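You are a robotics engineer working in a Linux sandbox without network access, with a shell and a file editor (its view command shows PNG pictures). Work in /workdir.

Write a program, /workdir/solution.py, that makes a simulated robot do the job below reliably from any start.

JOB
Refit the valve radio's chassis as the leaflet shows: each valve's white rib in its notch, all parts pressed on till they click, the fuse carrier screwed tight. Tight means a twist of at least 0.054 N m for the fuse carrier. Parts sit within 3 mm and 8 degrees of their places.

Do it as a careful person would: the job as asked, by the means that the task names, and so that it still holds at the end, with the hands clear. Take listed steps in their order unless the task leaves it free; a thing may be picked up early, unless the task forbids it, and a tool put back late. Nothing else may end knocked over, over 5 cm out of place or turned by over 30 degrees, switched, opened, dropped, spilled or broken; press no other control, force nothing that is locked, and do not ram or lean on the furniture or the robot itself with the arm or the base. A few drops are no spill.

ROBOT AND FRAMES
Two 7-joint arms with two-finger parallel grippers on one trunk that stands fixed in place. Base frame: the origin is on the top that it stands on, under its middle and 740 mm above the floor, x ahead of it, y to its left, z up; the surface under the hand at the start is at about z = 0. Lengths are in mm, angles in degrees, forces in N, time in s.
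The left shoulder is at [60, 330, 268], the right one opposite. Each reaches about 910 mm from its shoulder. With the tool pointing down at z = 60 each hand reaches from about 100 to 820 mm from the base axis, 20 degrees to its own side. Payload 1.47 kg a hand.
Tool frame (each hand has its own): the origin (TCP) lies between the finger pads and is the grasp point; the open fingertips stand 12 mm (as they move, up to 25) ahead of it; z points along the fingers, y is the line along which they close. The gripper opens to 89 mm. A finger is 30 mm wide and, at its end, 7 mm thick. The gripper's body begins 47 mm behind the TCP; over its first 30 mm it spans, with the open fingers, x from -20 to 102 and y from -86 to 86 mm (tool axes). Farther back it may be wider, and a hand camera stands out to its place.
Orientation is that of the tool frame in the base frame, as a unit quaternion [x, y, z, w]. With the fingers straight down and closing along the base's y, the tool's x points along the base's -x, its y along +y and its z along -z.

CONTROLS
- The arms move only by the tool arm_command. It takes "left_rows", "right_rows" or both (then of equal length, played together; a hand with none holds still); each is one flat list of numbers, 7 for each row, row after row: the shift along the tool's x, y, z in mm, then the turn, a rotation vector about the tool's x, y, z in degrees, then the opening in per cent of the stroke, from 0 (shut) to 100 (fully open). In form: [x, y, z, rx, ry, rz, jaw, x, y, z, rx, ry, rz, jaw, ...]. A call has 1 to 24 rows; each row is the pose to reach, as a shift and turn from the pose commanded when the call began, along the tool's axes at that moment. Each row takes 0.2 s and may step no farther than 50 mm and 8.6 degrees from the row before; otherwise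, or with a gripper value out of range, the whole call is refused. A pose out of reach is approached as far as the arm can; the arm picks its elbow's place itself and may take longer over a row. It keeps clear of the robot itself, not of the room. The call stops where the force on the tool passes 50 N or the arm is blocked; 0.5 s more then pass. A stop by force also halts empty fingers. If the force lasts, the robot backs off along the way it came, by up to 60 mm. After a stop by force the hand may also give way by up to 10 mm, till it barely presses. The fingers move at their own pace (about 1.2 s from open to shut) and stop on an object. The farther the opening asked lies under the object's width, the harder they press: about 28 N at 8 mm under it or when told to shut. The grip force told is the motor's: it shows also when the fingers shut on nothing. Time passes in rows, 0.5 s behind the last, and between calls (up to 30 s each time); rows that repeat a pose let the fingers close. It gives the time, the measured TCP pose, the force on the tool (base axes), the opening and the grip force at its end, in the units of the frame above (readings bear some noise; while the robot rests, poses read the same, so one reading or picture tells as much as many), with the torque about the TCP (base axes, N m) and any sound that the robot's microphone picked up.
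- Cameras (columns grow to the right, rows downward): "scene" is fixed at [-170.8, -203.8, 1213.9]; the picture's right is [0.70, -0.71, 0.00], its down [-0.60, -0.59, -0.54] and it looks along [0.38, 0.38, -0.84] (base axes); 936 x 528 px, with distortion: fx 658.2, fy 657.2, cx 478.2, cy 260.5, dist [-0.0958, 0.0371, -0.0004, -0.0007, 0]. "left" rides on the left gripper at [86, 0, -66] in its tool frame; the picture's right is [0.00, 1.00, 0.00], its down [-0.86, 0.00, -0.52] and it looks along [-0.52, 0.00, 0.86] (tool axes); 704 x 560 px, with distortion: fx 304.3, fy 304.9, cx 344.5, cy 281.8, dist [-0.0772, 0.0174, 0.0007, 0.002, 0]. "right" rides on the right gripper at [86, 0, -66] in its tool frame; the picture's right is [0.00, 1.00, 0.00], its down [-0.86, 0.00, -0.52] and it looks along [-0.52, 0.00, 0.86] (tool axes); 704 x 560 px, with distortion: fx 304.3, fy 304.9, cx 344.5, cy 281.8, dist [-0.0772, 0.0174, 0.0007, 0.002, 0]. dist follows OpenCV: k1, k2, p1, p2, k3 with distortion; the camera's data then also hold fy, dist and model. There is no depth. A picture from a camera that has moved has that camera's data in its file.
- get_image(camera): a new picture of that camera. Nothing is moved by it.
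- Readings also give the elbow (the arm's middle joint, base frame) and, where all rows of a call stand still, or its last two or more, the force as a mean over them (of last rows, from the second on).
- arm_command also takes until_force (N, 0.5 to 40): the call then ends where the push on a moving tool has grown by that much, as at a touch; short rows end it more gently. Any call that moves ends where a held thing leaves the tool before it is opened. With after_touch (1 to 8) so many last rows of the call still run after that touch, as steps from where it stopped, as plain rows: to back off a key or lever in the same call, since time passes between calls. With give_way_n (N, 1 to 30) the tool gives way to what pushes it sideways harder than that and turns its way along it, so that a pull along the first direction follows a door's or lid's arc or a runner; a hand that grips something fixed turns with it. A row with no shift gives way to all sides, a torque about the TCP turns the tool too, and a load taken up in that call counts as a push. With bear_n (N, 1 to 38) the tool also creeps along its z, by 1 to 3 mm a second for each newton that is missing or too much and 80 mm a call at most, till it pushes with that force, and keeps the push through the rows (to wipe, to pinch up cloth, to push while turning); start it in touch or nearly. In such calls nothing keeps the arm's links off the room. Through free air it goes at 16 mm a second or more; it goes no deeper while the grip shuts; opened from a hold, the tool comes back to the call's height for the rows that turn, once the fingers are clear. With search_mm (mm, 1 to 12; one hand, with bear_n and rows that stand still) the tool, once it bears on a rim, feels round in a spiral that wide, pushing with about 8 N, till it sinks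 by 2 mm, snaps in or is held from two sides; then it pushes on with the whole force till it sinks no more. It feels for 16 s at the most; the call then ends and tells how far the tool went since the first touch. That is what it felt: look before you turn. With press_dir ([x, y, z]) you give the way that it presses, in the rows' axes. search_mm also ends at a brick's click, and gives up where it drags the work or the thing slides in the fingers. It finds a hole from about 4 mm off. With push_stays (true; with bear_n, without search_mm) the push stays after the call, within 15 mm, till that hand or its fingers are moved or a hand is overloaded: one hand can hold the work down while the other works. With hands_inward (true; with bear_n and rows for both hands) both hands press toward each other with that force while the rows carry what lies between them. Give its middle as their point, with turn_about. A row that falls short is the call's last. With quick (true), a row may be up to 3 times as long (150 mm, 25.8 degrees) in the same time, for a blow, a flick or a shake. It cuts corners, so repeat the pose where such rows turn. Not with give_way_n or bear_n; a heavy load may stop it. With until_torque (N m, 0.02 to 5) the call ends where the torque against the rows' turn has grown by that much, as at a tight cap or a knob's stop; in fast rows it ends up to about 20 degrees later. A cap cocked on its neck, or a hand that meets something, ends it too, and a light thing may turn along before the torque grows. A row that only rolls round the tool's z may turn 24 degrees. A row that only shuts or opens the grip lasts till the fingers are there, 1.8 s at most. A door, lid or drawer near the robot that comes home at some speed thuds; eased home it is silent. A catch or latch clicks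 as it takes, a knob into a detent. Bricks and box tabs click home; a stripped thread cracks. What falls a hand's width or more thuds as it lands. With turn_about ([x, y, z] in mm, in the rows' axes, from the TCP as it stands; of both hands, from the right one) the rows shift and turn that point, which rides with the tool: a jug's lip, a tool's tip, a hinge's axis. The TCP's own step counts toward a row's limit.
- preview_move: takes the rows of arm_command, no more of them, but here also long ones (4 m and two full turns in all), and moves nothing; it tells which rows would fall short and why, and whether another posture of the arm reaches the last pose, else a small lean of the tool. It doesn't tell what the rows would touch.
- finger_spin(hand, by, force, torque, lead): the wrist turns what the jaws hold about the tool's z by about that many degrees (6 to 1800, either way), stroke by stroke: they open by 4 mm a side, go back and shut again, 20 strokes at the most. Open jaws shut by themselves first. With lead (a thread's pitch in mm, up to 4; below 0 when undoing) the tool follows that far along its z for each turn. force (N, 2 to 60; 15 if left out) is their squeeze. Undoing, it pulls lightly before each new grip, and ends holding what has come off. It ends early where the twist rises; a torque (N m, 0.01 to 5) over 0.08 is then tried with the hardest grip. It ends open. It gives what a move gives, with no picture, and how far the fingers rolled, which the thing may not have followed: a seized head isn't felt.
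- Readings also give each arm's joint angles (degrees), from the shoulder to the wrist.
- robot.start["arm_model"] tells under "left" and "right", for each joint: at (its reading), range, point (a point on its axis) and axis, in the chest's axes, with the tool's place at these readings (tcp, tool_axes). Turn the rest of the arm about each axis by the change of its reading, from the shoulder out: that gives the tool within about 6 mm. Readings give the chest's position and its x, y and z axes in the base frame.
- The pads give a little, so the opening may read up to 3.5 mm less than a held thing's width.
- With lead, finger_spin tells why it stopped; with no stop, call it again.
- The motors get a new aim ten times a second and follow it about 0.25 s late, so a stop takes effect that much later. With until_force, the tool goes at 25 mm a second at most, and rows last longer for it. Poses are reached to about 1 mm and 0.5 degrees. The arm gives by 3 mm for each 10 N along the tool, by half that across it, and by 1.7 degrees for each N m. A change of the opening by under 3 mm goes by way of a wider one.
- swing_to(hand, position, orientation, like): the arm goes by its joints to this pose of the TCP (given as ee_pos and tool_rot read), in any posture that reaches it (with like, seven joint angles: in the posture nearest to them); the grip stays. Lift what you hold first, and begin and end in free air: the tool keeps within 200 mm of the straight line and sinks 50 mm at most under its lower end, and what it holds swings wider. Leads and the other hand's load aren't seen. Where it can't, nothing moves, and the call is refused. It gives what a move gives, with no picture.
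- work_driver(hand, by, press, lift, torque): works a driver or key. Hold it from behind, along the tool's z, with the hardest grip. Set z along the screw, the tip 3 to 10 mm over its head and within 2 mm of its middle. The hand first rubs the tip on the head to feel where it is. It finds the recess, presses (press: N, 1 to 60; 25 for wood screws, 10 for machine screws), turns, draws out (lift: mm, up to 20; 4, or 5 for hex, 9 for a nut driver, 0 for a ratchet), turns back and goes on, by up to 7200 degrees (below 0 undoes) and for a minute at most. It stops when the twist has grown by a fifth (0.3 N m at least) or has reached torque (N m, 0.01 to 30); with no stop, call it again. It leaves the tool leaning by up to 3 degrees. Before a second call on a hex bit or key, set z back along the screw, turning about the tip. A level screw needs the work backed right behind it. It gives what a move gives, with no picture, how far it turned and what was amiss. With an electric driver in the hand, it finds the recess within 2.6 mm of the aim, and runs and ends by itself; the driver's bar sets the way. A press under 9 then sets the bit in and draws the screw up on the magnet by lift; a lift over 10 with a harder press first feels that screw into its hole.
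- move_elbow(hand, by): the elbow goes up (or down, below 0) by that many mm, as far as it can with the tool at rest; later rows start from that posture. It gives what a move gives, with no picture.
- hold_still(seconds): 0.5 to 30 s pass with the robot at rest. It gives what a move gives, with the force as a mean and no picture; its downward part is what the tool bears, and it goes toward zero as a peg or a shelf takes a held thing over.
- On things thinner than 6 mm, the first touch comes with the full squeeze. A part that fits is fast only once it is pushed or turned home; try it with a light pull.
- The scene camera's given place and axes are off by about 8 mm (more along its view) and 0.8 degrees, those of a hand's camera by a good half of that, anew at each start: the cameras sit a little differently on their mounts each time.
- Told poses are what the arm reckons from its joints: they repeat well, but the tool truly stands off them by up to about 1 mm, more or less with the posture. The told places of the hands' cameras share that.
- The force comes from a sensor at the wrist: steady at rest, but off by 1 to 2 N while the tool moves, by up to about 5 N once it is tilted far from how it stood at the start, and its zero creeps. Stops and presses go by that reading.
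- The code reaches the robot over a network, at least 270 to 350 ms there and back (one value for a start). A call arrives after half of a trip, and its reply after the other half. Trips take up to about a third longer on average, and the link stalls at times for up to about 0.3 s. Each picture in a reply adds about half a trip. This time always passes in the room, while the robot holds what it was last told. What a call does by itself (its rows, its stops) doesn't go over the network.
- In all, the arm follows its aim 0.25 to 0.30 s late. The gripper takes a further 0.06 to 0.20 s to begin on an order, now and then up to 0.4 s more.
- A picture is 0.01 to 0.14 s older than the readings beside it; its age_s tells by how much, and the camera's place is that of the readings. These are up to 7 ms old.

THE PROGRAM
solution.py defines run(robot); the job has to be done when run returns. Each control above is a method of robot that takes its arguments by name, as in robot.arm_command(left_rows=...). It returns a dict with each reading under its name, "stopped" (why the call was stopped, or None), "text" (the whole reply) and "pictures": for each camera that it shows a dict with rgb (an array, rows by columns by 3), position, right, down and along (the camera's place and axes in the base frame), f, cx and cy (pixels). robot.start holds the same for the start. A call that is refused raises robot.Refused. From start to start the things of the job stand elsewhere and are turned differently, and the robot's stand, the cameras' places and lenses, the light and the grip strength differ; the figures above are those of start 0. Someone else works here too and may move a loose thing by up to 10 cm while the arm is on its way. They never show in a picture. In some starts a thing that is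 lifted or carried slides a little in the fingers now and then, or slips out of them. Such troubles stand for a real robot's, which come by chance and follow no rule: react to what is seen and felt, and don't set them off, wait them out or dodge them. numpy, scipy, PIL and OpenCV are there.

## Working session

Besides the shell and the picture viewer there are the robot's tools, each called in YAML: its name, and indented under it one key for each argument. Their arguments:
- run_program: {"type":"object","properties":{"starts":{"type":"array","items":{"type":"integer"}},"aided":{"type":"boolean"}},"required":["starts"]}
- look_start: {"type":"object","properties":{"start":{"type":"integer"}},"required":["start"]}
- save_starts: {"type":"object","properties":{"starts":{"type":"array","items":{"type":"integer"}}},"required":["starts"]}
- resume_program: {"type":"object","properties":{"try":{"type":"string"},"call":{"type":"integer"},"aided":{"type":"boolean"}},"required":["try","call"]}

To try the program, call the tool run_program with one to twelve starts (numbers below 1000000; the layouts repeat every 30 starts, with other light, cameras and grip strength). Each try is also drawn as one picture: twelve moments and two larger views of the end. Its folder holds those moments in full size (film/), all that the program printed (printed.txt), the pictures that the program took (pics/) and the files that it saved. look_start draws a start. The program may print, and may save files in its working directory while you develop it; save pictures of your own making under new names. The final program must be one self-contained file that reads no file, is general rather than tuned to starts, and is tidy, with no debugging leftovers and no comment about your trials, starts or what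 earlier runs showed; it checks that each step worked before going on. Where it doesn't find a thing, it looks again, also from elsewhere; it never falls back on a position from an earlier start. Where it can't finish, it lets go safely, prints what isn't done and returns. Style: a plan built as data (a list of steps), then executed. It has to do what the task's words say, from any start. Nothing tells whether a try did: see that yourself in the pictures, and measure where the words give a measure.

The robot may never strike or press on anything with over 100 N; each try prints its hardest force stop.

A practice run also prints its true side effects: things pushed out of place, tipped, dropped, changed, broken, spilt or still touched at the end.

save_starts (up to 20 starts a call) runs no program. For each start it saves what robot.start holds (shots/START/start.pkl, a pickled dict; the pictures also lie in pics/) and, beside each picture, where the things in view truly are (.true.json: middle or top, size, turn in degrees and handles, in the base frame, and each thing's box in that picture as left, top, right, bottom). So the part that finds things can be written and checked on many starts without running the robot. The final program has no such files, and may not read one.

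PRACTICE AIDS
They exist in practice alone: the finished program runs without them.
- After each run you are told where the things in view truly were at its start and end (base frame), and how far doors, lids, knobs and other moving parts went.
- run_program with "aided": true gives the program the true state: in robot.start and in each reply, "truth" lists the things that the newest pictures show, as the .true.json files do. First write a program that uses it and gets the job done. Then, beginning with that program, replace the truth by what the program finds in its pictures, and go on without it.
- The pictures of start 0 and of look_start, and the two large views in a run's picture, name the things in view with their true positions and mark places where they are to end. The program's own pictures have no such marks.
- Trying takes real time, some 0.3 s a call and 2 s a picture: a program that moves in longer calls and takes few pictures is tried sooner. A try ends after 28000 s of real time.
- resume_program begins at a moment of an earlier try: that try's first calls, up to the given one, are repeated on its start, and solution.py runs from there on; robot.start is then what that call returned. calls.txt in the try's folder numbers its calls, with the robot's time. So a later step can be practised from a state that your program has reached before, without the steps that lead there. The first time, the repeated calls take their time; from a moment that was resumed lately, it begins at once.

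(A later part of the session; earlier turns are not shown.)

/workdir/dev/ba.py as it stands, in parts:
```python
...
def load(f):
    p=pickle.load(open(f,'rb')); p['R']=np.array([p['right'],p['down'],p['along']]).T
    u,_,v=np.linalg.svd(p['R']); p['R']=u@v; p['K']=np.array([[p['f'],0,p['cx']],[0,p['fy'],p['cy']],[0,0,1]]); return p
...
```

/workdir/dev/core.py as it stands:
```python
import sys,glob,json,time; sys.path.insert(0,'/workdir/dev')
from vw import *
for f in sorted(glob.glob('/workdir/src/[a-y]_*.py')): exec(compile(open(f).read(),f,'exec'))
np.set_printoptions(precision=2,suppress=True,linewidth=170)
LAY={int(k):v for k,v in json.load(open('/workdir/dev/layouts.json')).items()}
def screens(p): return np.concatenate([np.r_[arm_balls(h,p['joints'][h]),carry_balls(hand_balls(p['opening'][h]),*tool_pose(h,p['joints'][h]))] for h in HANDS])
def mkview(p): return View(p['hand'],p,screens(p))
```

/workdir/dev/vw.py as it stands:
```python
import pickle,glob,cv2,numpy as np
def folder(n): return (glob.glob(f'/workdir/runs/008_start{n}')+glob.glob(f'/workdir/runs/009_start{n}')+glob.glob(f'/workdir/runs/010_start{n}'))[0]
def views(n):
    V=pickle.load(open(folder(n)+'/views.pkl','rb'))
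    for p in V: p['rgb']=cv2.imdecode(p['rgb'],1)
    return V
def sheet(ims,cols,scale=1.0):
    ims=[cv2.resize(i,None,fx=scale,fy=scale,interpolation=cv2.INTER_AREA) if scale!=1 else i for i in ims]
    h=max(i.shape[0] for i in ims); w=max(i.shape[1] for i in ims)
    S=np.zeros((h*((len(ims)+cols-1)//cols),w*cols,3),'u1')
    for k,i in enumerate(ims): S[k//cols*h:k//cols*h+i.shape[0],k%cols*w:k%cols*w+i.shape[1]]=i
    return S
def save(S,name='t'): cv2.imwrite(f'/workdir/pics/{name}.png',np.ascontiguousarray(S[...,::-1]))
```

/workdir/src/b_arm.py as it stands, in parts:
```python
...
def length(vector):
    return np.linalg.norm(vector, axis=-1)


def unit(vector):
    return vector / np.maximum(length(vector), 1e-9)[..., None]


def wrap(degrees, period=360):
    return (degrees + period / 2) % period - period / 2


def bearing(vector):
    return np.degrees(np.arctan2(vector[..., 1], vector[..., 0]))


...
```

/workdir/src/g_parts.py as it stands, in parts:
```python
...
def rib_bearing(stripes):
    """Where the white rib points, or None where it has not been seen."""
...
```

```bash
cd /workdir/dev; cat /tmp/o1 /tmp/o2; cat > t35.py <<'EOF'
from core import *
import collections
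D=sum((pickle.load(open(f,'rb')) for f in ('/tmp/r1.pkl','/tmp/r2.pkl')),[])
print(len(D))
R=[]
for d in D:
    b=rib_bearing(d['st']); i=int(round(d['true']/2))%180; w=d['st'][1,i]; ch=d['st'][0,(i+np.arange(-3,4))%180].max()/(w+1e-9)
    R.append((w,np.nan if b is None else wrap(d['true']-b),ch,d['scale'],d['doubt'],d['sup'][0],wrap(bearing(d['eye'])-d['true']),np.degrees(np.arcsin(unit(d['eye'])[2]))))
R=np.array(R)
for lo,hi in((-1,1e-6),(1e-6,.01),(.01,.02),(.02,.05),(.05,.1),(.1,.2),(.2,.5),(.5,1),(1,1e9)):
    m=(R[:,0]>lo)&(R[:,0]<=hi); e=R[m,1]; ok=np.isfinite(e)
    print(lo,hi,m.sum(),'found',ok.sum(),'rms %.1f'%np.sqrt(np.mean(e[ok]**2)) if ok.any() else '',np.sort(abs(e[ok]))[-6:].round(1),'chance',np.median(R[m,2]).round(2) if m.any() else '')
# accumulated
G=collections.defaultdict(list)
for d in D: G[d['run'],d['k'],d['true']].append(d)
E=[]
for k,v in G.items():
    st=sum(d['st'] for d in v); b=rib_bearing(st); i=int(round(k[2]/2))%180
    E.append((round(float(st[1,i]),2),None if b is None else round(float(wrap(k[2]-b)),1),k[1][:3]))
print(sorted(E,key=lambda e:e[0]))
ok=np.isfinite(R[:,1])&(abs(R[:,1])<20)
for lo in range(-60,60,15):
    m=ok&(R[:,6]>lo)&(R[:,6]<=lo+15); print(lo,m.sum(),R[m,1].mean().round(1),R[m,1].std().round(1))
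EOF
python3 t35.py 2>&1 | grep -v Warn
```

```text
  m=ok&(R[:,6]>lo)&(R[:,6]<=lo+15); print(lo,m.sum(),R[m,1].mean().round(1),R[m,1].std().round(1))
  ret = ret.dtype.type(ret / rcount)
  ret = _var(a, axis=axis, dtype=dtype, out=out, ddof=ddof,
  arrmean = um.true_divide(arrmean, div, out=arrmean,
  ret = ret.dtype.type(ret / rcount)
1718
-1 1e-06 1305 found 2 rms 174.4 [171.4 177.5] chance 0.0
1e-06 0.01 56 found 0  [] chance 1.15
0.01 0.02 46 found 0  [] chance 1.04
0.02 0.05 80 found 23 rms 2.2 [1.8 2.6 2.6 3.8 3.9 7. ] chance 0.98
0.05 0.1 76 found 54 rms 2.3 [3.7 3.7 3.8 4.8 4.9 5.9] chance 0.98
0.1 0.2 92 found 79 rms 2.1 [4.1 4.3 4.4 5.  6.  6.4] chance 0.96
0.2 0.5 29 found 23 rms 2.1 [2.5 2.7 2.8 3.3 3.4 4. ] chance 0.98
0.5 1 20 found 16 rms 2.0 [1.8 1.9 2.6 3.2 3.9 3.9] chance 0.98
1 1000000000.0 14 found 9 rms 1.5 [0.2 0.2 0.2 1.  2.  3.8] chance 1.02
[(0.0, None, 'blu'), (0.0, None, 'blu'), (0.0, None, 'sil'), (0.0, None, 'bla'), (0.0, None, 'sil'), (0.0, None, 'bla'), (0.0, None, 'bla'), (0.0, None, 'gol'), (0.01, None, 'blu'), (0.01, None, 'gol'), (0.01, None, 'sil'), (0.03, -0.2, 'bla'), (0.04, -1.5, 'sil'), (0.06, None, 'bla'), (0.06, 0.3, 'bla'), (0.07, None, 'bla'), (0.08, 0.6, 'sil'), (0.17, 0.4, 'gol'), (0.2, 1.2, 'blu'), (0.28, 0.1, 'red'), (0.29, 0.4, 'bla'), (0.31, -0.9, 'bla'), (0.38, 0.0, 'sil'), (0.43, -1.7, 'blu'), (0.43, 3.2, 'blu'), (0.45, 2.8, 'gol'), (0.52, 0.4, 'red'), (0.59, 2.6, 'blu'), (0.63, -1.7, 'bla'), (0.68, 1.4, 'red'), (0.8, 0.1, 'gol'), (0.91, 2.0, 'bla'), (0.93, 0.6, 'sil'), (1.02, 3.9, 'gol'), (1.08, 3.0, 'gol'), (1.14, 1.7, 'red'), (1.62, -0.8, 'gol'), (1.73, 1.5, 'blu'), (1.89, 1.5, 'gol'), (2.01, -0.8, 'red'), (2.02, 0.6, 'red'), (2.14, -0.7, 'bla'), (2.16, 0.1, 'bla'), (2.56, 1.3, 'gol'), (2.58, -0.7, 'sil'), (2.95, 0.3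, 'blu'), (3.03, -0.6, 'sil'), (3.05, 3.1, 'sil'), (3.43, 0.3, 'red'), (3.79, -0.0, 'red'), (8.95, -1.0, 'red'), (9.41, 0.1, 'blu')]
-60 0 nan nan
-45 6 -0.8 1.3
-30 32 -1.1 1.6
-15 66 0.1 1.3
0 45 0.9 1.9
15 31 2.3 1.7
30 22 1.4 2.8
45 2 -2.3 1.6
```

```bash
cd /workdir/dev; python3 - <<'EOF'
from core import *
D=sum((pickle.load(open(f,'rb')) for f in ('/tmp/r1.pkl','/tmp/r2.pkl')),[])
pk=[]
for d in D:
    b=rib_bearing(d['st'])
    if b is None: continue
    ch=d['st'][0]/(d['st'][1]+.01); i=int(round(b/2))%180
    if abs(wrap(d['true']-b))>10: print(d['run'],d['call'],d['k'],b,d['true'],ch[i],d['st'][1,i],d['scale'],d['doubt'],d['e'],d['sup'])
    else: pk.append(ch[i])
print(np.percentile(pk,[0,1,5,25,50]))
import collections
D2=sum((pickle.load(open(f,'rb')) for f in ('/tmp/e1.pkl','/tmp/e2.pkl')),[])
H=[d for d in D2 if d['held'] and d['sup'][0]>.5]
R=collections.defaultdict(list)
for a,b in zip(H,H[1:]):
    if a['phase']=='pick' and b['phase']=='fit' and a['k']==b['k'] and a['run']==b['run']:
        R[a['k']].append((*( (b['e']-a['e'])),*np.degrees(b['ax']-a['ax'])[:2]))
for k,v in R.items(): v=np.array(v); print('%-20s'%k,len(v),v.std(0),abs(v).max(0))
for d in H:
    if abs(d['e'][2])>4 or abs(d['e0'][2])>4 or np.degrees(length(d['ax'][:2]))>4 or (d['tilt'] or 0)>3: print(d['run'],d['call'],d['phase'],d['k'],'p%d'%d['pitch'],d['e0'],d['e'],np.degrees(d['ax'][:2]),d['tilt'],'%.1f'%d['doubt'],np.array(d['sup']))
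EOF
```

```text
012_start95 171 black valve 9.460097951274669 -168.0 0.4488689101782959 0.029681559497186878 1.0406765882986853 0.6443766681776111 [1.57 0.6  0.  ] (np.float64(1.0), np.float64(1.0))
012_start102 383 black valve 295.3589217295223 -236.0 0.3144916886218215 0.10211712602169835 0.9424856874804064 1.0823069456367396 [ 2.13 -2.18  0.  ] (np.float64(0.5357142857142857), np.float64(1.0))
[0.43 0.54 0.65 0.79 0.86]
purple coil          1 [0. 0. 0. 0. 0.] [0.16 0.26 0.03 0.06 0.37]
yellow coil          5 [0.59 0.43 2.   0.72 0.73] [1.1  1.18 4.44 1.48 1.49]
green coil           7 [0.52 0.36 0.87 0.54 0.38] [1.39 0.56 1.54 0.9  0.74]
fuse carrier         6 [0.98 0.71 6.87 0.45 0.81] [ 2.03  1.17 16.21  0.92  1.15]
white voltage link   5 [0.33 0.4  2.6  0.64 0.49] [0.75 0.52 7.64 0.87 0.88]
orange capacitor     38 [0.64 0.61 0.79 0.54 0.47] [1.66 1.29 2.29 1.95 1.29]
square filter can    17 [0.82 0.76 1.15 0.87 0.88] [1.69 1.25 2.9  1.66 2.57]
blue valve           8 [1.21 0.74 1.21 0.93 0.73] [2.02 1.46 2.94 1.97 1.27]
gold valve           8 [0.72 0.75 1.34 1.21 0.58] [1.56 1.22 3.8  2.44 1.2 ]
red valve            7 [1.02 0.54 1.1  0.54 0.65] [1.83 1.13 2.23 1.31 1.48]
silver valve         8 [1.13 0.7  3.1  1.51 0.89] [2.18 1.71 7.41 2.81 1.38]
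black valve          10 [0.84 0.78 0.68 1.33 2.36] [1.22 1.87 1.43 2.95 6.99]
screening can        24 [1.09 0.87 0.78 1.06 0.83] [2.61 1.75 1.93 3.69 1.55]
012_start90 143 pick yellow coil p0 [ 2.52  1.59 -0.2 ] [ 2.41  1.68 -5.79] [0.22 0.15] 0 1.0 [1. 1.]
012_start90 196 pick fuse carrier p0 [ 7.28  5.74 -6.  ] [7.26 5.12 3.64] [-0.11 -0.75] 91 1.2 [0.86 0.67]
012_start90 199 fit fuse carrier p0 [ 5.38  5.9  -5.7 ] [  5.23   6.11 -12.57] [-0.14  0.4 ] 90 1.2 [0.84 0.51]
012_start90 201 fit fuse carrier p0 [ 4.95  6.47 -6.1 ] [5.07 6.9  2.2 ] [0.1  0.63] 90 1.2 [0.71 0.2 ]
012_start90 574 fit white voltage link p0 [ 1.13 -0.57 -1.2 ] [ 1.11 -0.42 -7.27] [-0.01  0.11] 1 1.1 [0.98 1.  ]
012_start91 217 pick fuse carrier p0 [1.74 0.1  0.2 ] [ 1.78  0.69 -5.  ] [0.26 1.27] 0 1.1 [1. 1.]
012_start94 101 pick blue valve p29 [-2.82  0.61 -0.09] [-2.49  0.53  5.85] [-0.51 -0.34] 0 1.0 [1. 1.]
012_start94 107 fit blue valve p30 [-2.16  0.67 -3.11] [-0.59  1.48  6.83] [1.46 0.93] 0 1.1 [1. 1.]
012_start94 109 fit blue valve p29 [-2.16  0.25 -2.99] [-1.86  0.79  7.18] [-0.16  0.68] 0 1.1 [1. 1.]
012_start94 162 pick silver valve p15 [-2.81 -0.01 -0.21] [-1.41 -0.52 -4.4 ] [ 2.15 -0.7 ] 1 1.0 [1. 1.]
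012_start96 256 fit white voltage link p15 [ 0.2   0.36 -0.71] [-0.01  0.51 -6.14] [-0.44  0.21] 0 1.2 [0.93 0.02]
012_start96 258 fit white voltage link p15 [ 0.63 -0.1  -0.31] [ 0.41 -0.08 -9.67] [-0.37 -0.02] 0 1.2 [0.98 0.11]
012_start96 426 fit black valve p30 [-0.88 -0.16  0.37] [ 1.29 -1.93 -2.65] [ 5.18 -3.62] 0 0.6 [1. 1.]
012_start96 428 fit black valve p29 [-0.87  0.19  0.02] [ 1.18 -1.86 -3.21] [ 3.56 -3.89] 0 0.6 [1. 1.]
012_start95 284 fit white voltage link p0 [ 3.02  0.4  -0.6 ] [ 2.84 -0.22 -7.35] [ 0.04 -1.23] 0 1.1 [1. 1.]
012_start95 286 fit white voltage link p0 [ 2.64 -0.35 -0.  ] [ 2.94 -0.76 -6.87] [ 0.4  -0.39] 1 1.1 [1. 1.]
012_start95 413 fit orange capacitor p0 [ 1.   0.2 -5.8] [-0.97 -0.45  0.98] [-2.27 -1.33] 0 1.1 [0.98 1.  ]
012_start95 457 fit orange capacitor p0 [ -1.35  -0.5  -24.1 ] [-2.23 -0.15  2.52] [-0.63  0.4 ] 1 1.1 [1. 1.]
012_start95 459 fit orange capacitor p0 [ -1.08  -0.3  -14.2 ] [-1.14  0.11  1.03] [0.12 0.61] 4 1.1 [1. 1.]
012_start101 308 fit orange capacitor p0 [-2.55  0.04 -6.8 ] [-2.48  0.05  0.97] [-0.    0.03] 1 1.0 [1. 1.]
012_start101 310 fit orange capacitor p0 [-1.92 -0.07 -6.5 ] [-2.45 -0.27  1.49] [-0.45 -0.4 ] 1 1.0 [1. 1.]
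012_start101 561 fit orange capacitor p0 [  2.05  -0.38 -14.4 ] [ 0.04 -0.59 -1.45] [-2.33  0.03] 1 1.1 [1. 1.]
012_start101 563 fit orange capacitor p0 [  1.97   0.17 -14.4 ] [ 1.04 -0.03 -7.59] [-1.01 -0.19] 0 1.0 [1. 1.]
012_start101 701 fit black valve p0 [0.32 2.31 0.6 ] [ 0.65 -0.31 -2.03] [-0.6  -8.27] 9 0.9 [1. 1.]
012_start101 703 fit black valve p0 [0.27 2.57 0.7 ] [ 0.44  0.16 -2.17] [-0.08 -7.36] 9 0.9 [1. 1.]
012_start99 230 fit white voltage link p0 [ 1.29 -0.84 -0.2 ] [ 0.94 -0.92 -6.68] [-0.28 -0.44] 0 1.1 [0.79 1.  ]
012_start99 316 fit square filter can p0 [2.81 0.35 0.5 ] [ 1.63  0.23 -6.27] [-1.23 -0.35] 0 0.8 [1. 1.]
012_start99 409 pick silver valve p15 [-0.93  0.48  0.29] [-3.52  1.21  9.5 ] [-3.69  1.05] 0 1.1 [1. 1.]
```

```bash
cd /workdir; grep -n "pick fuse" runs/012_start90/log.txt | head -20; sed -n '/pick fuse/,+62p' runs/012_start90/log.txt | head -75 | cut -c1-190; python3 - <<'EOF'
import json
L=json.load(open('/workdir/dev/layouts.json'))
for k,v in L.items():
    T=v if isinstance(v,list) else v.get('things',v)
    try: print(k,[(t['name'],t.get('tilt')) for t in (T if isinstance(T,list) else T.values()) if t.get('tilt')])
    except Exception as e: print(k,type(v),str(v)[:300]); break
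EOF
```

```text
186:== pick fuse carrier left [ 63.8 557.6   0.0] pitch 0 cost 15 standing
194:== pick fuse carrier left [ 63.2 557.4   0.0] pitch 0 cost 14 standing
199:== pick fuse carrier left [ 39.9 620.1   0.0] pitch 0 cost 12 standing
207:== pick fuse carrier left [ 39.9 620.1   0.0] pitch 0 cost 13 standing
== pick fuse carrier left [ 63.8 557.6   0.0] pitch 0 cost 15 standing
   174 swing l 352.3  [ 63.8 557.4 170.6] F [ 0.0  0.1 -0.1] M -0.01 0.01 0.0 o 30.8 0.1 
   175 arm_c l 353.8  [ 64.2 557.6 170.6] F [ 0.4  0.1 -0.1] M -0.02 0.07 0.01 o 28.9 0.0 
   176 look l chassis 142/161 [-0.2 -0.1  0.1] target true-est [-0.2 -1.4  0.0]  tilt 0 doubt 0.9 trust 4.0 cpu 0.4
   177 arm_c l 357.7  [ 62.9 557.3  61.0] F [0.4 0.1 0.0] M -0.01 0.05 0.01 o 28.9 0.1 
   178 look l chassis 0/15  target true-est [-21.7  69.5  -4.0]  tilt 91 doubt 0.9 trust 4.0 UNSEEN cpu 0.2
TROUBLE the fuse carrier is not seen where it was
   179 arm_c l 360.9  [ 62.9 557.1 170.8] F [ 0.4  0.2 -0.1] M -0.02 0.05 0.0 o 28.9 0.2 
== pick fuse carrier left [ 63.2 557.4   0.0] pitch 0 cost 14 standing
   180 swing l 362.9  [ 62.9 557.5 170.3] F [ 0.4  0.1 -0.2] M -0.02 0.07 0.0 o 28.9 0.1 
   181 arm_c l 364.5  [ 62.9 557.4 170.3] F [0.3 0.1 0.0] M -0.03 0.04 0.0 o 28.9 0.0 
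   182 look l chassis 53/71 [-0.2  0.1 -0.4] target true-est [-53.1  49.7  -4.0]  tilt 91 doubt 1.1 trust -0.2 UNSEEN cpu 0.6
TROUBLE the fuse carrier is not seen where it was
== pick fuse carrier left [ 39.9 620.1   0.0] pitch 0 cost 12 standing
   183 swing l 367.4  [ 40.3 620.5 170.4] F [0.4 0.0 0.0] M 0.0 0.07 0.0 o 28.9 0.1 
   184 arm_c l 368.9  [ 40.4 620.4 170.4] F [ 0.5  0.0 -0.2] M 0.0 0.06 0.0 o 28.9 0.1 
   185 look l chassis 97/117 [-0.4 -0.2 -0.2] target true-est [ 0.2  7.2 -4.0]  tilt 91 doubt 1.6 trust 2.2 cpu 0.4
   186 arm_c l 373.0  [ 39.8 619.4  61.0] F [ 0.4  0.1 -0.3] M 0.0 0.05 0.01 o 28.9 0.1 
   187 look l chassis 0/0  target true-est [ 0.3  7.2 -4.0]  tilt 91 doubt 1.6 trust 2.2 UNSEEN cpu 0.2
TROUBLE the fuse carrier is not seen where it was
   188 arm_c l 375.9  [ 39.8 619.3 170.0] F [ 0.4  0.2 -0.2] M -0.03 0.07 0.0 o 28.9 0.1 
== pick fuse carrier left [ 39.9 620.1   0.0] pitch 0 cost 13 standing
   189 swing l 377.9  [ 40.4 620.2 170.0] F [ 0.4  0.2 -0.2] M -0.01 0.04 0.0 o 28.9 0.1 
   190 arm_c l 379.4  [ 40.4 620.3 170.1] F [ 0.3  0.1 -0.2] M 0.0 0.04 0.0 o 28.9 0.0 
   191 look l chassis 115/122 [ 0.2 -0.1  0.1] target true-est [ 3.5  2.7 -4.0]  tilt 91 doubt 1.3 trust 2.6 cpu 0.4
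   192 arm_c l 383.2  [ 38.9 623.5  61.1] F [ 0.5  0.2 -0.2] M -0.03 0.07 0.01 o 28.9 0.0 
   193 look l chassis 0/14  target true-est [ 3.5  2.7 -4.0]  tilt 91 doubt 1.3 trust 2.6 cpu 0.2
   194 arm_c l 386.1 {'until_force': 4} [ 39.2 623.6  38.2] F [ 0.5  0.3 -0.5] M -0.02 0.06 0.01 o 28.9 0.0 
   195 arm_c l 387.8  [ 39.3 623.6  39.2] F [0.6 0.4 0.6] M -0.03 0.07 0.01 o 18.1 24.2 
   196 look l chassis 0/2  held true-est(tool) [ 7.3  5.7 -6.0]  tilt 91 cpu 0.2
   197 arm_c l 391.0  [ 39.1 623.1 170.6] F [ 0.4  0.4 -0.4] M -0.05 0.06 0.0 o 17.3 22.0 
== fit fuse carrier [409.5 225.9  84.5] tcp z 122.7
   198 swing l 394.4  [409.8 225.3 170.9] F [ 0.8 -0.1 -0.2] M -0.01 0.1 0.01 o 17.3 22.3 
   199 look l chassis 176/207 [-0.5  0.6  0.2] held true-est(tool) [ 5.4  5.9 -5.7]  tilt 90 cpu 0.4
   200 arm_c l 397.2  [408.5 227.0 137.3] F [ 0.5  0.2 -0.4] M -0.03 0.08 0.0 o 17.3 21.9 
   201 look l chassis 148/178 [-0.1  0.3  0.1] held true-est(tool) [ 5.0  6.5 -6.1]  tilt 90 cpu 0.4
   202 arm_c l 399.6  [410.1 227.2 137.5] F [ 0.5  0.4 -0.4] M -0.05 0.08 0.01 o 17.3 22.2 
   203 arm_c l 401.1 {'until_force': 4} [411.1 226.5 134.8] F [0.7 0.3 0.1] M -0.04 0.06 0.01 o 17.3 21.6 TOUCH; the commanded pose now lies on th
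   204 arm_c l 408.6 {'bear_n': 6, 'search_mm': 3} [414.9 223.1 138.2] F [0.9 0.5 0.5] M -0.02 0.1 0.0 o 7.2 0.8 the held thing left the tool; the comman the left went: [4.0, -3.1, 3.4]
   205 finge l 411.5 {'by': 360, 'force': 15, 'torque': 0.07, 'lead': 1.0} [414.6 222.9 138.2] F [ 0.5  0.2 -0.3] M -0.03 0.08 0.01 o 0.0 20.1 the jaws are shut, and hold nothing fingers rol
   206 finge l 413.9 {'by': 360, 'force': 15, 'torque': 0.07, 'lead': 1.0} [414.6 222.9 138.2] F [ 0.5  0.3 -0.4] M -0.05 0.07 0.01 o 0.0 21.0 the jaws are shut, and hold nothing fingers rol
   207 finge l 416.4 {'by': 360, 'force': 15, 'torque': 0.07, 'lead': 1.0} [414.6 222.9 138.2] F [ 0.5  0.3 -0.4] M -0.06 0.07 0.01 o 0.0 20.9 the jaws are shut, and hold nothing fingers rol
   208 finge l 418.9 {'by': 360, 'force': 15, 'torque': 0.07, 'lead': 1.0} [414.6 222.9 138.2] F [ 0.5  0.4 -0.3] M -0.06 0.08 0.01 o 0.0 20.7 the jaws are shut, and hold nothing fingers rol
TROUBLE the fuse carrier does not get tight
   209 arm_c l 420.8  [414.8 222.8 170.3] F [ 0.5  0.4 -0.5] M -0.05 0.07 0.0 o 8.0 0.1 
== set down
   210 swing l 423.9  [239.8 780.4 170.1] F [ 0.4  0.3 -0.1] M -0.03 0.05 0.01 o 8.0 0.0 
TROUBLE the fuse carrier has slipped out of the fingers
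   211 swing l 426.4  [453.8 496.9 305.2] F [ 0.6  0.7 -0.3] M -0.1 0.09 0.01 o 8.0 0.0 
   212 swing l 429.5  [144.1  26.4 271.5] F [ 1.3  0.4 -0.6] M -0.09 0.16 -0.13 o 8.0 0.1 
   213 look l chassis 79/88 [ 0.1 -0.1  0.2]  cpu 0.4
   214 swing l 433.6  [486.9 354.7 304.2] F [ 0.5  0.4 -0.5] M -0.04 0.07 0.0 o 8.0 0.1 
   215 swing l 437.0  [168.5 718.9 308.8] F [ 0.1  0.3 -0.5] M -0.03 -0.02 -0.02 o 8.0 0.1 
   216 look l chassis 231/282 [0.2 0.0 0.2]  cpu 0.3
   217 swing l 440.8  [468.4 461.9 304.4] F [ 0.4  0.4 -0.3] M -0.05 0.06 0.01 o 8.0 0.0 
   218 swing l 443.1  [566.4 -92.9 246.5] F [ 0.3  0.4 -0.2] M -0.06 0.04 0.0 o 8.0 0.1 
   219 look l chassis 0/0   cpu 0.3
   220 swing l 446.7  [472.6 442.6 305.3] F [ 0.2  0.4 -0.2] M -0.07 0.04 0.0 o 8.0 0.1 
   221 swing l 448.6  [569.5 731.0 231.3] F [-0.1  0.6 -0.6] M -0.06 -0.04 -0.02 o 8.0 0.0 
   222 look l chassis 0/0   cpu 0.2
   223 swing l 453.6  [ 29.5 482.2 235.0] F [ 0.3  0.4 -0.2] M -0.05 0.05 0.0 o 8.0 0.1 
   224 look l chassis 0/17   cpu 0.4
   225 swing l 458.1  [253.3 309.0 260.1] F [ 0.9  0.3 -1.1] M -0.1 0.21 -0.02 o 8.0 0.0 
0 []
1 [('red valve', 90)]
2 []
3 []
4 []
5 []
6 []
7 []
8 []
9 []
10 []
11 []
12 []
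13 []
14 []
15 []
16 []
17 []
18 []
19 []
20 []
21 []
22 []
23 []
24 []
25 []
26 []
27 []
28 []
29 []
```

```bash
cd /workdir; grep -h -o "heard: .*" runs/01[1-9]*/log.txt runs/020*/log.txt | sort | uniq -c; grep -h "out of reach\|fell short\|short" runs/01[12]*/log.txt | cut -c1-260 | head; grep -h "REFUSED" runs/01[12]*/log.txt | cut -c1-170 | sort | uniq -c | sort -rn | head -8; grep -h TROUBLE runs/01[12]*/log.txt | sed 's/[0-9.]* mm/N mm/' | sort | uniq -c | sort -rn; grep -h "SURVEY\|END" runs/01[12]*/log.txt
```

```text
      4 heard: pop
      3 heard: pop, snap
    205 heard: snap
      3    REFUSED swing_to it found no way there; nothing moved
     83 TROUBLE the right arm cannot get out of the way
     77 TROUBLE the left arm finds no clear way
     65 TROUBLE the right arm finds no clear way
     64 TROUBLE the purple coil is not seen where it was
     31 TROUBLE the orange capacitor does not click home
     26 TROUBLE the yellow coil is not seen where it was
     18 TROUBLE the fuse carrier is not seen where it was
      6 TROUBLE the black valve does not click home
      4 TROUBLE the green coil is not seen where it was
      4 TROUBLE the brown knob is not seen where it was
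      3 TROUBLE things round the white voltage link are not as they were
      3 TROUBLE the silver valve is not seen where it was
      3 TROUBLE the left arm cannot get out of the way
      2 TROUBLE things round the gold valve are not as they were
      2 TROUBLE the white voltage link does not click home
      2 TROUBLE the screening can is not seen where it was
      1 TROUBLE the white voltage link is not seen where it was
      1 TROUBLE the white voltage link cannot be brought there in this grip
      1 TROUBLE the square filter can does not click home
      1 TROUBLE the silver valve does not click home
      1 TROUBLE the orange capacitor met something above its place
      1 TROUBLE the gold valve does not click home
      1 TROUBLE the fuse carrier has slipped out of the fingers
      1 TROUBLE the fuse carrier does not get tight
      1 TROUBLE the black valve is not seen where it was
SURVEY 147.0 chassis [340.7 250.1  -0.1 270.0] leaflet [519.0 249.0   0.0] edges [731.0 833.0] True stock 311111221111131 cpu 18
END 1242.5
SURVEY 166.3 chassis [339.9 100.2   0.2 270.1] leaflet [518.0 102.0   0.0] edges [730.0 682.0] True stock 311111221111131 cpu 31
END 1541.5
SURVEY 117.6 chassis [301.3 252.4  -0.1  81.1] leaflet [466.0 201.0   0.0] edges [682.0 781.0] True stock 311121221111131 cpu 16
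END 1097.4
SURVEY 160.1 chassis [292.1  45.2   0.1   0.6] leaflet [518.0  52.0   0.0] edges [738.0 636.0] True stock 311131221111131 cpu 33
END 1518.0
SURVEY 146.7 chassis [329.5 269.6   0.2 270.1] leaflet [516.0 251.0   0.0] edges [732.0 831.0] True stock 311111221111131 cpu 18
END 1011.8
SURVEY 131.5 chassis [332.5 370.6  -0.3 270.3] leaflet [517.0 351.0   0.0] edges [733.0 935.0] True stock 311151221111131 cpu 17
END 1794.4
SURVEY 134.8 chassis [339.6  99.5   0.3 270.1] leaflet [517.0 102.0   0.5] edges [733.0 682.0] True stock 311122221141131 cpu 19
END 1042.5
SURVEY 131.2 chassis [339.1 149.0   0.2 270.0] leaflet [512.0 253.0  -1.0] edges [728.0 733.0] True stock 311111221111131 cpu 16
END 1541.3
SURVEY 122.8 chassis [209.0  22.5   0.0 271.4] leaflet [510.0  74.0  -1.5] edges [734.0 634.0] True stock 311121221111131 cpu 18
END 1091.3
SURVEY 111.5 chassis [304.5 175.4  -0.2 272.1] leaflet [467.0 200.0   0.0] edges [679.0 784.0] True stock 311121221111131 cpu 16
END 540.0
SURVEY 132.2 chassis [265.0 144.1  -0.2 268.7] leaflet [451.0 124.0   0.0] edges [683.0 732.0] True stock 321121221111131 cpu 18
END 1634.3
SURVEY 125.3 chassis [340.4  50.2   0.1 269.9] leaflet [471.0  88.0  -1.0] edges [731.0 632.0] True stock 311121221111131 cpu 17
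END 987.8
SURVEY 124.2 chassis [290.0 100.2   0.0 270.1] leaflet [452.0  90.0   0.0] edges [680.0 682.0] True stock 311111221111131 cpu 17
END 234.2
SURVEY 124.7 chassis [266.0  68.4  -0.1   6.3] leaflet [491.0  65.0   3.5] edges [731.0 633.0] True stock 311131221111131 cpu 16
END 1080.3grep: runs/020*/log.txt: No such file or directory
```

```bash
cd /workdir; for f in runs/01[12]*/log.txt; do echo "$f: $(grep TROUBLE $f | sed 's/[0-9.]* mm/N mm/; s/TROUBLE the //' | sort | uniq -c | sort -rn | head -4 | tr -s ' ' | tr '\n' ';')"; done; grep -h "reach" runs/0*/log.txt runs/0*/printed.txt 2>/dev/null | cut -c1-330 | head -5; grep -n -m3 -B8 -A3 "cannot get out" runs/012_start97/log.txt | cut -c1-180 | head -40
```

```text
runs/011_start25/log.txt:  8 fuse carrier is not seen where it was; 3 brown knob is not seen where it was; 2 silver valve is not seen where it was; 2 TROUBLE things round the gold valve are not as they were;
runs/011_start8/log.txt:  7 fuse carrier is not seen where it was; 4 green coil is not seen where it was; 2 yellow coil is not seen where it was; 1 white voltage link is not seen where it was;
runs/012_start100/log.txt:  8 yellow coil is not seen where it was; 7 purple coil is not seen where it was; 1 orange capacitor does not click home;
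runs/012_start101/log.txt:  11 orange capacitor does not click home; 8 purple coil is not seen where it was; 1 black valve does not click home;
runs/012_start102/log.txt:  1 yellow coil is not seen where it was; 1 white voltage link does not click home;
runs/012_start90/log.txt:  3 fuse carrier is not seen where it was; 1 purple coil is not seen where it was; 1 fuse carrier has slipped out of the fingers; 1 fuse carrier does not get tight;
runs/012_start91/log.txt:  8 purple coil is not seen where it was; 1 yellow coil is not seen where it was; 1 square filter can does not click home;
runs/012_start92/log.txt:  8 purple coil is not seen where it was; 4 orange capacitor does not click home; 3 yellow coil is not seen where it was; 2 black valve does not click home;
runs/012_start93/log.txt:  8 purple coil is not seen where it was; 1 white voltage link cannot be brought there in this grip; 1 orange capacitor does not click home; 1 TROUBLE things round the white voltage link are not as they were;
runs/012_start94/log.txt:  77 left arm finds no clear way; 3 left arm cannot get out of the way; 2 screening can is not seen where it was;
runs/012_start95/log.txt:  11 orange capacitor does not click home; 8 yellow coil is not seen where it was; 8 purple coil is not seen where it was; 1 orange capacitor met something above its place;
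runs/012_start96/log.txt:  8 purple coil is not seen where it was; 2 yellow coil is not seen where it was;
runs/012_start97/log.txt:  83 right arm cannot get out of the way; 65 right arm finds no clear way;
runs/012_start99/log.txt:  8 purple coil is not seen where it was; 1 orange capacitor does not click home; 1 black valve does not click home; 1 TROUBLE things round the white voltage link are not as they were;
preview_move every row is in reach
preview_move every row is in reach
preview_move every row is in reach
left hand out of reach, approached as far as the arm can: row 8 (row 8: the arm would meet the robot's body; short by 10.0 mm and 0.0 degrees)
left hand out of reach, approached as far as the arm can: row 5 (row 5: the arm would meet the robot's body; short by 12.0 mm and 7.0 degrees)
76-TROUBLE the right arm finds no clear way
77-== pick brown knob right [ 232.5 -214.1    0.0] pitch 45 cost 31 standing
78-TROUBLE the right arm finds no clear way
79-== pick brown knob right [ 232.5 -214.1    0.0] pitch 45 cost 33 standing
80-TROUBLE the right arm finds no clear way
81-== pick brown knob right [ 232.5 -214.1    0.0] pitch 45 cost 45 standing
82-TROUBLE the right arm finds no clear way
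83-== pick brown knob left [ 232.5 -214.1    0.0] pitch 15 cost 33 standing
84:TROUBLE the right arm cannot get out of the way
85-== pick brown knob left [ 232.5 -214.1    0.0] pitch 45 cost 32 standing
86:TROUBLE the right arm cannot get out of the way
87-== pick brown knob right [ 232.5 -214.1    0.0] pitch 15 cost 26 standing
88-TROUBLE the right arm finds no clear way
89-== pick brown knob right [ 232.5 -214.1    0.0] pitch 15 cost 26 standing
--
92-TROUBLE the right arm finds no clear way
93-== pick brown knob right [ 232.5 -214.1    0.0] pitch 15 cost 27 standing
94-TROUBLE the right arm finds no clear way
95-== pick brown knob right [ 232.5 -214.1    0.0] pitch 15 cost 28 standing
96-TROUBLE the right arm finds no clear way
97-== pick brown knob right [ 232.5 -214.1    0.0] pitch 15 cost 31 standing
98-TROUBLE the right arm finds no clear way
99-== pick purple coil left [462.5 329.4   0.0] pitch 0 cost 17 standing
100:TROUBLE the right arm cannot get out of the way
101-== pick purple coil left [462.5 329.4   0.0] pitch 15 cost 15 standing
102-TROUBLE the right arm cannot get out of the way
103-== pick purple coil left [462.5 329.4   0.0] pitch 15 cost 32 standing
```

```bash
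cd /workdir; python3 dev/fits.py '012_*' capacitor | cut -c1-200 | head -70; grep -h "search_mm" runs/01[12]*/log.txt | sed 's/.* o [0-9.]* [0-9.]* //; s/went: .*\]//' | sort | uniq -c; for f in runs/012*/log.txt; do echo -n "$(grep -m1 -A1 '== fit' $f | tail -1 | awk '{print $NF}') "; done
```

```text
start100 319 orange T(-0.6,0.7,10.3|1,4,-0) S(-0.9,4.0,1.4|0,-0,1)*
start100 338 orange T(-0.6,-0.5,10.4|-0,-0,0) S(-1.4,0.4,3.6|0,-0,1) P(-1.2,0.5,3.5|-3,-1,6) P(-1.1,0.5,2.5|-4,-1,10) FAIL
start100 364 orange T(-0.4,1.8,11.2|0,4,-0) S(-0.6,2.7,2.5|0,0,1)*
start101 259 orange T(0.0,-0.3,11.4|-0,0,1) S(-3.8,1.4,4.1|0,0,1) P(-3.6,1.2,3.7|-1,2,6) P(-3.7,1.3,2.1|-2,3,10) FAIL
start101 285 orange T(-0.4,-0.5,11.9|-1,-0,1) S(-2.1,-1.0,5.9|-0,-0,1) P(-1.9,-1.2,5.5|-3,2,9) P(-1.8,-1.3,5.0|-3,3,11) FAIL
start101 311 orange T(0.3,-0.4,17.7|-0,0,1) S(-3.4,1.3,10.5|0,0,1) P(-3.3,1.2,10.1|-3,3,8) P(-3.3,0.8,9.6|-4,4,12) FAIL
start101 337 orange T(0.0,-1.1,10.3|-0,1,1) S(-0.2,0.9,4.1|1,1,0) P(-0.1,0.8,4.0|0,3,8) P(0.0,0.8,3.8|-1,4,10) FAIL
start101 364 orange T(-0.8,0.3,11.9|0,0,1) S(-3.4,-1.4,5.0|0,-0,1) P(-3.3,-1.6,4.5|-3,2,9) P(-3.1,-1.7,3.8|-4,3,12) FAIL
start101 390 orange T(0.6,0.3,11.2|-1,0,1) S(-2.5,0.1,4.3|-0,-0,1) P(-2.4,-0.1,4.0|-3,2,9) P(-2.5,-0.2,3.1|-3,3,11) FAIL
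start101 416 orange T(0.5,-0.9,12.6|-1,-0,1) S(0.0,-1.4,7.0|0,0,1) P(0.2,-1.6,6.6|-2,1,7) P(0.1,-1.7,5.7|-3,3,11) FAIL
start101 442 orange T(-0.4,1.1,9.2|2,2,0) S(0.5,1.2,-1.0|-0,0,1)*
start101 461 orange T(-0.2,-0.4,9.5|-0,0,1) S(-1.0,1.3,4.0|0,-0,0) P(-0.7,1.0,3.4|-2,2,8) P(-0.6,0.9,3.0|-4,2,11) FAIL
start101 487 orange T(-0.5,0.1,10.1|-1,0,1) S(-2.7,0.8,3.7|-0,-0,1) P(-2.5,0.7,3.3|-3,2,8) P(-2.3,0.7,2.8|-4,3,12) FAIL
start101 512 orange T(0.1,-0.1,10.9|-1,-0,1) S(-2.5,-0.3,4.4|1,-0,1) P(-2.4,-0.3,4.0|-2,2,8) P(-2.3,-0.2,3.1|-3,2,11) FAIL
start101 538 orange T(0.6,-0.2,11.2|-0,0,1) S(-2.7,0.2,4.7|1,-0,1) P(-2.4,0.3,4.0|-2,2,8) P(-2.1,-0.2,3.3|-4,3,12) FAIL
start101 564 orange T(0.4,0.7,16.8|3,-3,-9) S(0.7,-0.6,14.1|0,-2,-6)*
start102 261 orange T(0.4,0.4,7.1|1,0,-3) S(0.8,1.3,1.0|-2,0,-0)*
start102 281 orange T(0.6,-0.9,5.8|1,0,-3) S(0.0,-2.3,0.5|-0,0,1)*
start90 600 orange T(-1.8,0.3,8.8|0,0,-1) S(-1.5,1.8,1.1|0,-0,-0)*
start90 619 orange T(-1.0,0.7,10.4|-1,2,0) S(-1.4,2.4,1.5|-1,0,1)*
start91 264 orange T(0.2,0.9,9.8|1,0,-0) S(0.7,1.8,1.0|-0,0,0) P(0.5,1.8,0.1|-3,2,7)*
start91 284 orange T(0.0,1.1,9.4|0,2,0) S(-1.0,1.8,1.0|1,1,0) P(-1.1,1.6,0.1|-2,3,8)*
start92 312 orange T(0.6,1.3,9.7|2,4,-0) S(0.9,2.8,3.5|0,-1,1) P(1.1,2.7,3.4|-3,1,8) P(1.2,2.6,3.3|-5,2,12) FAIL
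start92 339 orange T(1.0,0.2,6.9|3,1,-3) S(0.5,1.3,0.5|1,0,0)*
start92 358 orange T(-0.6,0.4,12.0|0,0,1) S(0.5,2.9,4.8|1,0,1) P(0.5,2.7,4.1|-2,2,8) P(0.8,2.6,3.7|-4,3,12) FAIL
start92 386 orange T(1.7,-1.9,9.8|2,0,-0) S(1.1,-1.8,4.3|1,0,1) P(1.4,-1.9,4.3|-3,3,9) P(1.7,-2.0,3.7|-4,3,11) FAIL
start92 413 orange T(0.5,-0.5,11.7|-0,0,1) S(2.9,4.4,4.4|1,0,1) P(3.1,4.3,4.3|-3,2,9) P(3.2,4.4,3.5|-4,3,12) FAIL
start92 441 orange T(0.5,-0.4,6.0|3,-2,-3) S(0.9,0.1,0.0|0,-1,-0)*
start93 296 orange T(-0.1,0.3,11.6|-0,1,1) S(-0.9,1.6,5.5|0,0,1) P(-0.7,1.4,5.4|-2,3,8) P(-0.7,1.5,4.9|-4,4,12) FAIL
start93 324 orange T(-2.0,0.0,10.4|-2,0,1) S(-3.5,-0.7,1.0|-0,0,1)*
start93 344 orange T(-1.6,-0.1,11.2|-3,-0,1) S(-1.1,1.1,1.9|-1,0,0)*
start95 306 orange T(0.2,-0.1,10.8|-1,0,1) S(-1.3,0.3,5.3|0,0,1) P(-1.1,0.4,4.5|-3,2,8) P(-1.1,0.3,4.3|-5,3,13) FAIL
start95 333 orange T(-1.0,-0.4,11.2|-1,0,0) S(-2.1,-0.7,4.8|-0,0,1) P(-2.0,-0.7,4.4|-3,2,8) P(-1.6,-0.9,3.6|-5,4,12) FAIL
start95 360 orange T(-1.0,-0.6,11.6|-0,0,0) S(-2.3,-0.6,4.9|-0,0,0) P(-1.9,-0.8,4.5|-3,2,8) P(-1.2,-0.9,4.2|-4,2,12) FAIL
start95 388 orange T(-0.3,0.0,11.6|-1,-0,1) S(-2.2,0.2,5.7|1,-0,1) P(-2.0,-0.1,5.1|-3,2,8) P(-1.9,-0.1,4.8|-4,3,12) FAIL
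start95 414 orange T(-0.9,0.0,15.7|-2,-1,-0) S(0.0,0.8,6.5|-0,0,0)*
start95 433 orange T(-0.6,-1.1,10.6|-1,0,0) S(-2.0,-1.0,4.9|0,-0,1) P(-2.0,-1.1,4.0|-3,2,8) P(-2.0,-1.1,3.6|-4,4,13) FAIL
start95 460 orange FAIL
start95 484 orange T(0.6,-0.4,11.4|-0,-0,0) S(-1.5,-0.9,4.2|0,-0,1) P(-1.3,-1.1,3.7|-3,2,8) P(-1.0,-1.3,3.6|-4,4,12) FAIL
start95 512 orange T(0.3,-0.7,15.3|0,0,0) S(-0.7,-0.7,9.5|-0,-0,1) P(-0.5,-0.7,8.7|-3,2,8) P(-0.4,-0.8,7.7|-3,1,10) FAIL
start95 540 orange T(0.0,-0.1,11.5|-0,0,2) S(-1.7,-0.2,5.0|-0,0,1) P(-1.6,-0.1,4.5|-3,2,8) P(-1.5,-0.2,4.1|-4,4,13) FAIL
start95 567 orange T(0.3,-0.5,12.3|-0,0,1) S(-3.3,-1.6,5.3|0,-0,1) P(-3.2,-1.6,4.5|-2,2,8) P(-3.0,-1.5,2.4|-3,3,10) FAIL
start95 595 orange T(-0.8,0.1,11.4|-0,-0,1) S(-2.1,-0.1,5.7|1,-0,1) P(-2.3,-0.2,4.7|-2,2,8) P(-2.2,-0.3,4.3|-4,3,13) FAIL
start95 623 orange T(0.5,0.3,11.0|-1,-1,-0) S(-1.1,-0.9,5.0|0,-0,-0) P(-1.0,-1.0,4.1|-2,2,8) P(-0.9,-1.2,3.6|-4,3,12) FAIL
start96 277 orange T(0.3,0.1,9.1|0,1,-0) S(-0.2,0.9,0.5|0,0,0)*
start96 296 orange T(-0.8,-0.2,9.8|-0,-0,-0) S(-0.7,-0.6,1.3|-0,0,0)*
start99 253 orange T(0.7,0.0,6.4|1,2,-4) S(0.6,0.0,1.3|0,-0,0)*
start99 272 orange T(0.1,-0.3,10.1|-0,-2,1) S(-0.3,-2.5,4.6|-0,0,0) P(-0.3,-2.3,4.6|-2,-4,9) P(-0.2,-2.2,4.2|-4,-6,12) FAIL
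start99 298 orange T(0.9,0.0,5.8|1,1,-3) S(0.9,0.1,1.1|-0,-1,0)*
knob {'TS*': 25, 'T*': 4, 'TSPP*': 1}
coil {'TS*': 18, 'T*': 2}
carrier {'TSss': 7, 'TSssssF': 1, 'Tsss': 1, 'Tss': 1}
link {'TS*': 9, 'TSPPF': 2, 'F': 1, 'T*': 1}
capacitor {'TS*': 17, 'TSPPF': 29, 'TSP*': 2, 'F': 1}
filter {'TP*': 1, 'TS*': 17, 'T*': 3, 'TPPF': 1, 'TPP*': 1}
valve {'TS*': 37, 'T*': 16, 'TS*m': 1, 'TSPPF': 5}
can {'TPP': 10, 'TS*': 14, 'T*': 2, 'TP*': 1, 'TSPP': 7, 'TSP*': 1}
      3  the left 
      1  the left tool went since the first touch: [-1.7, 5.5, -4.6]
      1  the left tool went since the first touch: [0.8, -3.7, -2.1]
      1  the left tool went since the first touch: [2.3, 2.1, -1.3]
      1  the right 
     48 it sank and bears again, or is held from the left 
      1 it sank and bears again, or is held from the left  heard: pop
      2 it sank and bears again, or is held from the left  heard: pop, snap
    121 it sank and bears again, or is held from the left  heard: snap
      1 it sank and bears again, or is held from the right 
      1 it sank and bears again, or is held from the right  heard: pop, snap
     14 it sank and bears again, or is held from the right  heard: snap
      1 it sank and bears again, or is held from two sides the left tool went since the first touch: [-0.2, -0.4, -0.7] heard: snap
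      1 it sank and bears again, or is held from two sides the left tool went since the first touch: [-0.2, -0.4, -1.0] heard: snap
      1 it sank and bears again, or is held from two sides the left tool went since the first touch: [-0.2, 0.2, -7.1] heard: snap
      1 it sank and bears again, or is held from two sides the left tool went since the first touch: [-0.2, 0.6, -5.2] heard: snap
      1 it sank and bears again, or is held from two sides the left tool went since the first touch: [-0.4, -0.9, -0.8] heard: snap
      1 it sank and bears again, or is held from two sides the left tool went since the first touch: [-0.6, 1.3, -14.5] heard: snap
      1 it sank and bears again, or is held from two sides the left tool went since the first touch: [-0.7, 0.7, -14.7] heard: snap
      1 it sank and bears again, or is held from two sides the left tool went since the first touch: [-0.8, 0.5, -1.7] heard: snap
      1 it sank and bears again, or is held from two sides the left tool went since the first touch: [-0.8, 0.8, -4.8] heard: snap
      1 it sank and bears again, or is held from two sides the left tool went since the first touch: [-1.0, 0.6, -5.2]
      1 it sank and bears again, or is held from two sides the left tool went since the first touch: [-1.8, 0.5, -6.5] heard: snap
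      1 it sank and bears again, or is held from two sides the left tool went since the first touch: [-1.9, -1.1, -10.7] heard: snap
      1 it sank and bears again, or is held from two sides the left tool went since the first touch: [-2.2, -0.3, -6.5] heard: snap
      1 it sank and bears again, or is held from two sides the left tool went since the first touch: [-2.4, -0.3, -11.1] heard: snap
      1 it sank and bears again, or is held from two sides the left tool went since the first touch: [0.0, 0.4, -0.7] heard: snap
      1 it sank and bears again, or is held from two sides the left tool went since the first touch: [0.7, 0.4, -0.7] heard: snap
      1 it sank and bears again, or is held from two sides the left tool went since the first touch: [1.2, 2.0, -10.0] heard: snap
      1 it sank and bears again, or is held from two sides the left tool went since the first touch: [1.8, 0.7, -0.9] heard: snap
      1 it sank and bears again, or is held from two sides the right tool went since the first touch: [-0.8, -0.5, -9.6] heard: snap
      1 it sank and bears again, or is held from two sides the right tool went since the first touch: [-0.9, -1.7, -3.0]
      1 it sank and bears again, or is held from two sides the right tool went since the first touch: [-1.0, -0.7, -4.5] heard: snap
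      1 it sank and bears again, or is held from two sides the right tool went since the first touch: [0.1, 0.7, -3.9] heard: snap
      1 it sank and bears again, or is held from two sides the right tool went since the first touch: [2.0, -1.1, -4.7] heard: snap
      1 the held thing left the tool; the comman the left 
28.4 27.7 27.6 27.1 24.1 26.0 27.9 28.1 24.6 28.1 28.1 23.8 
```

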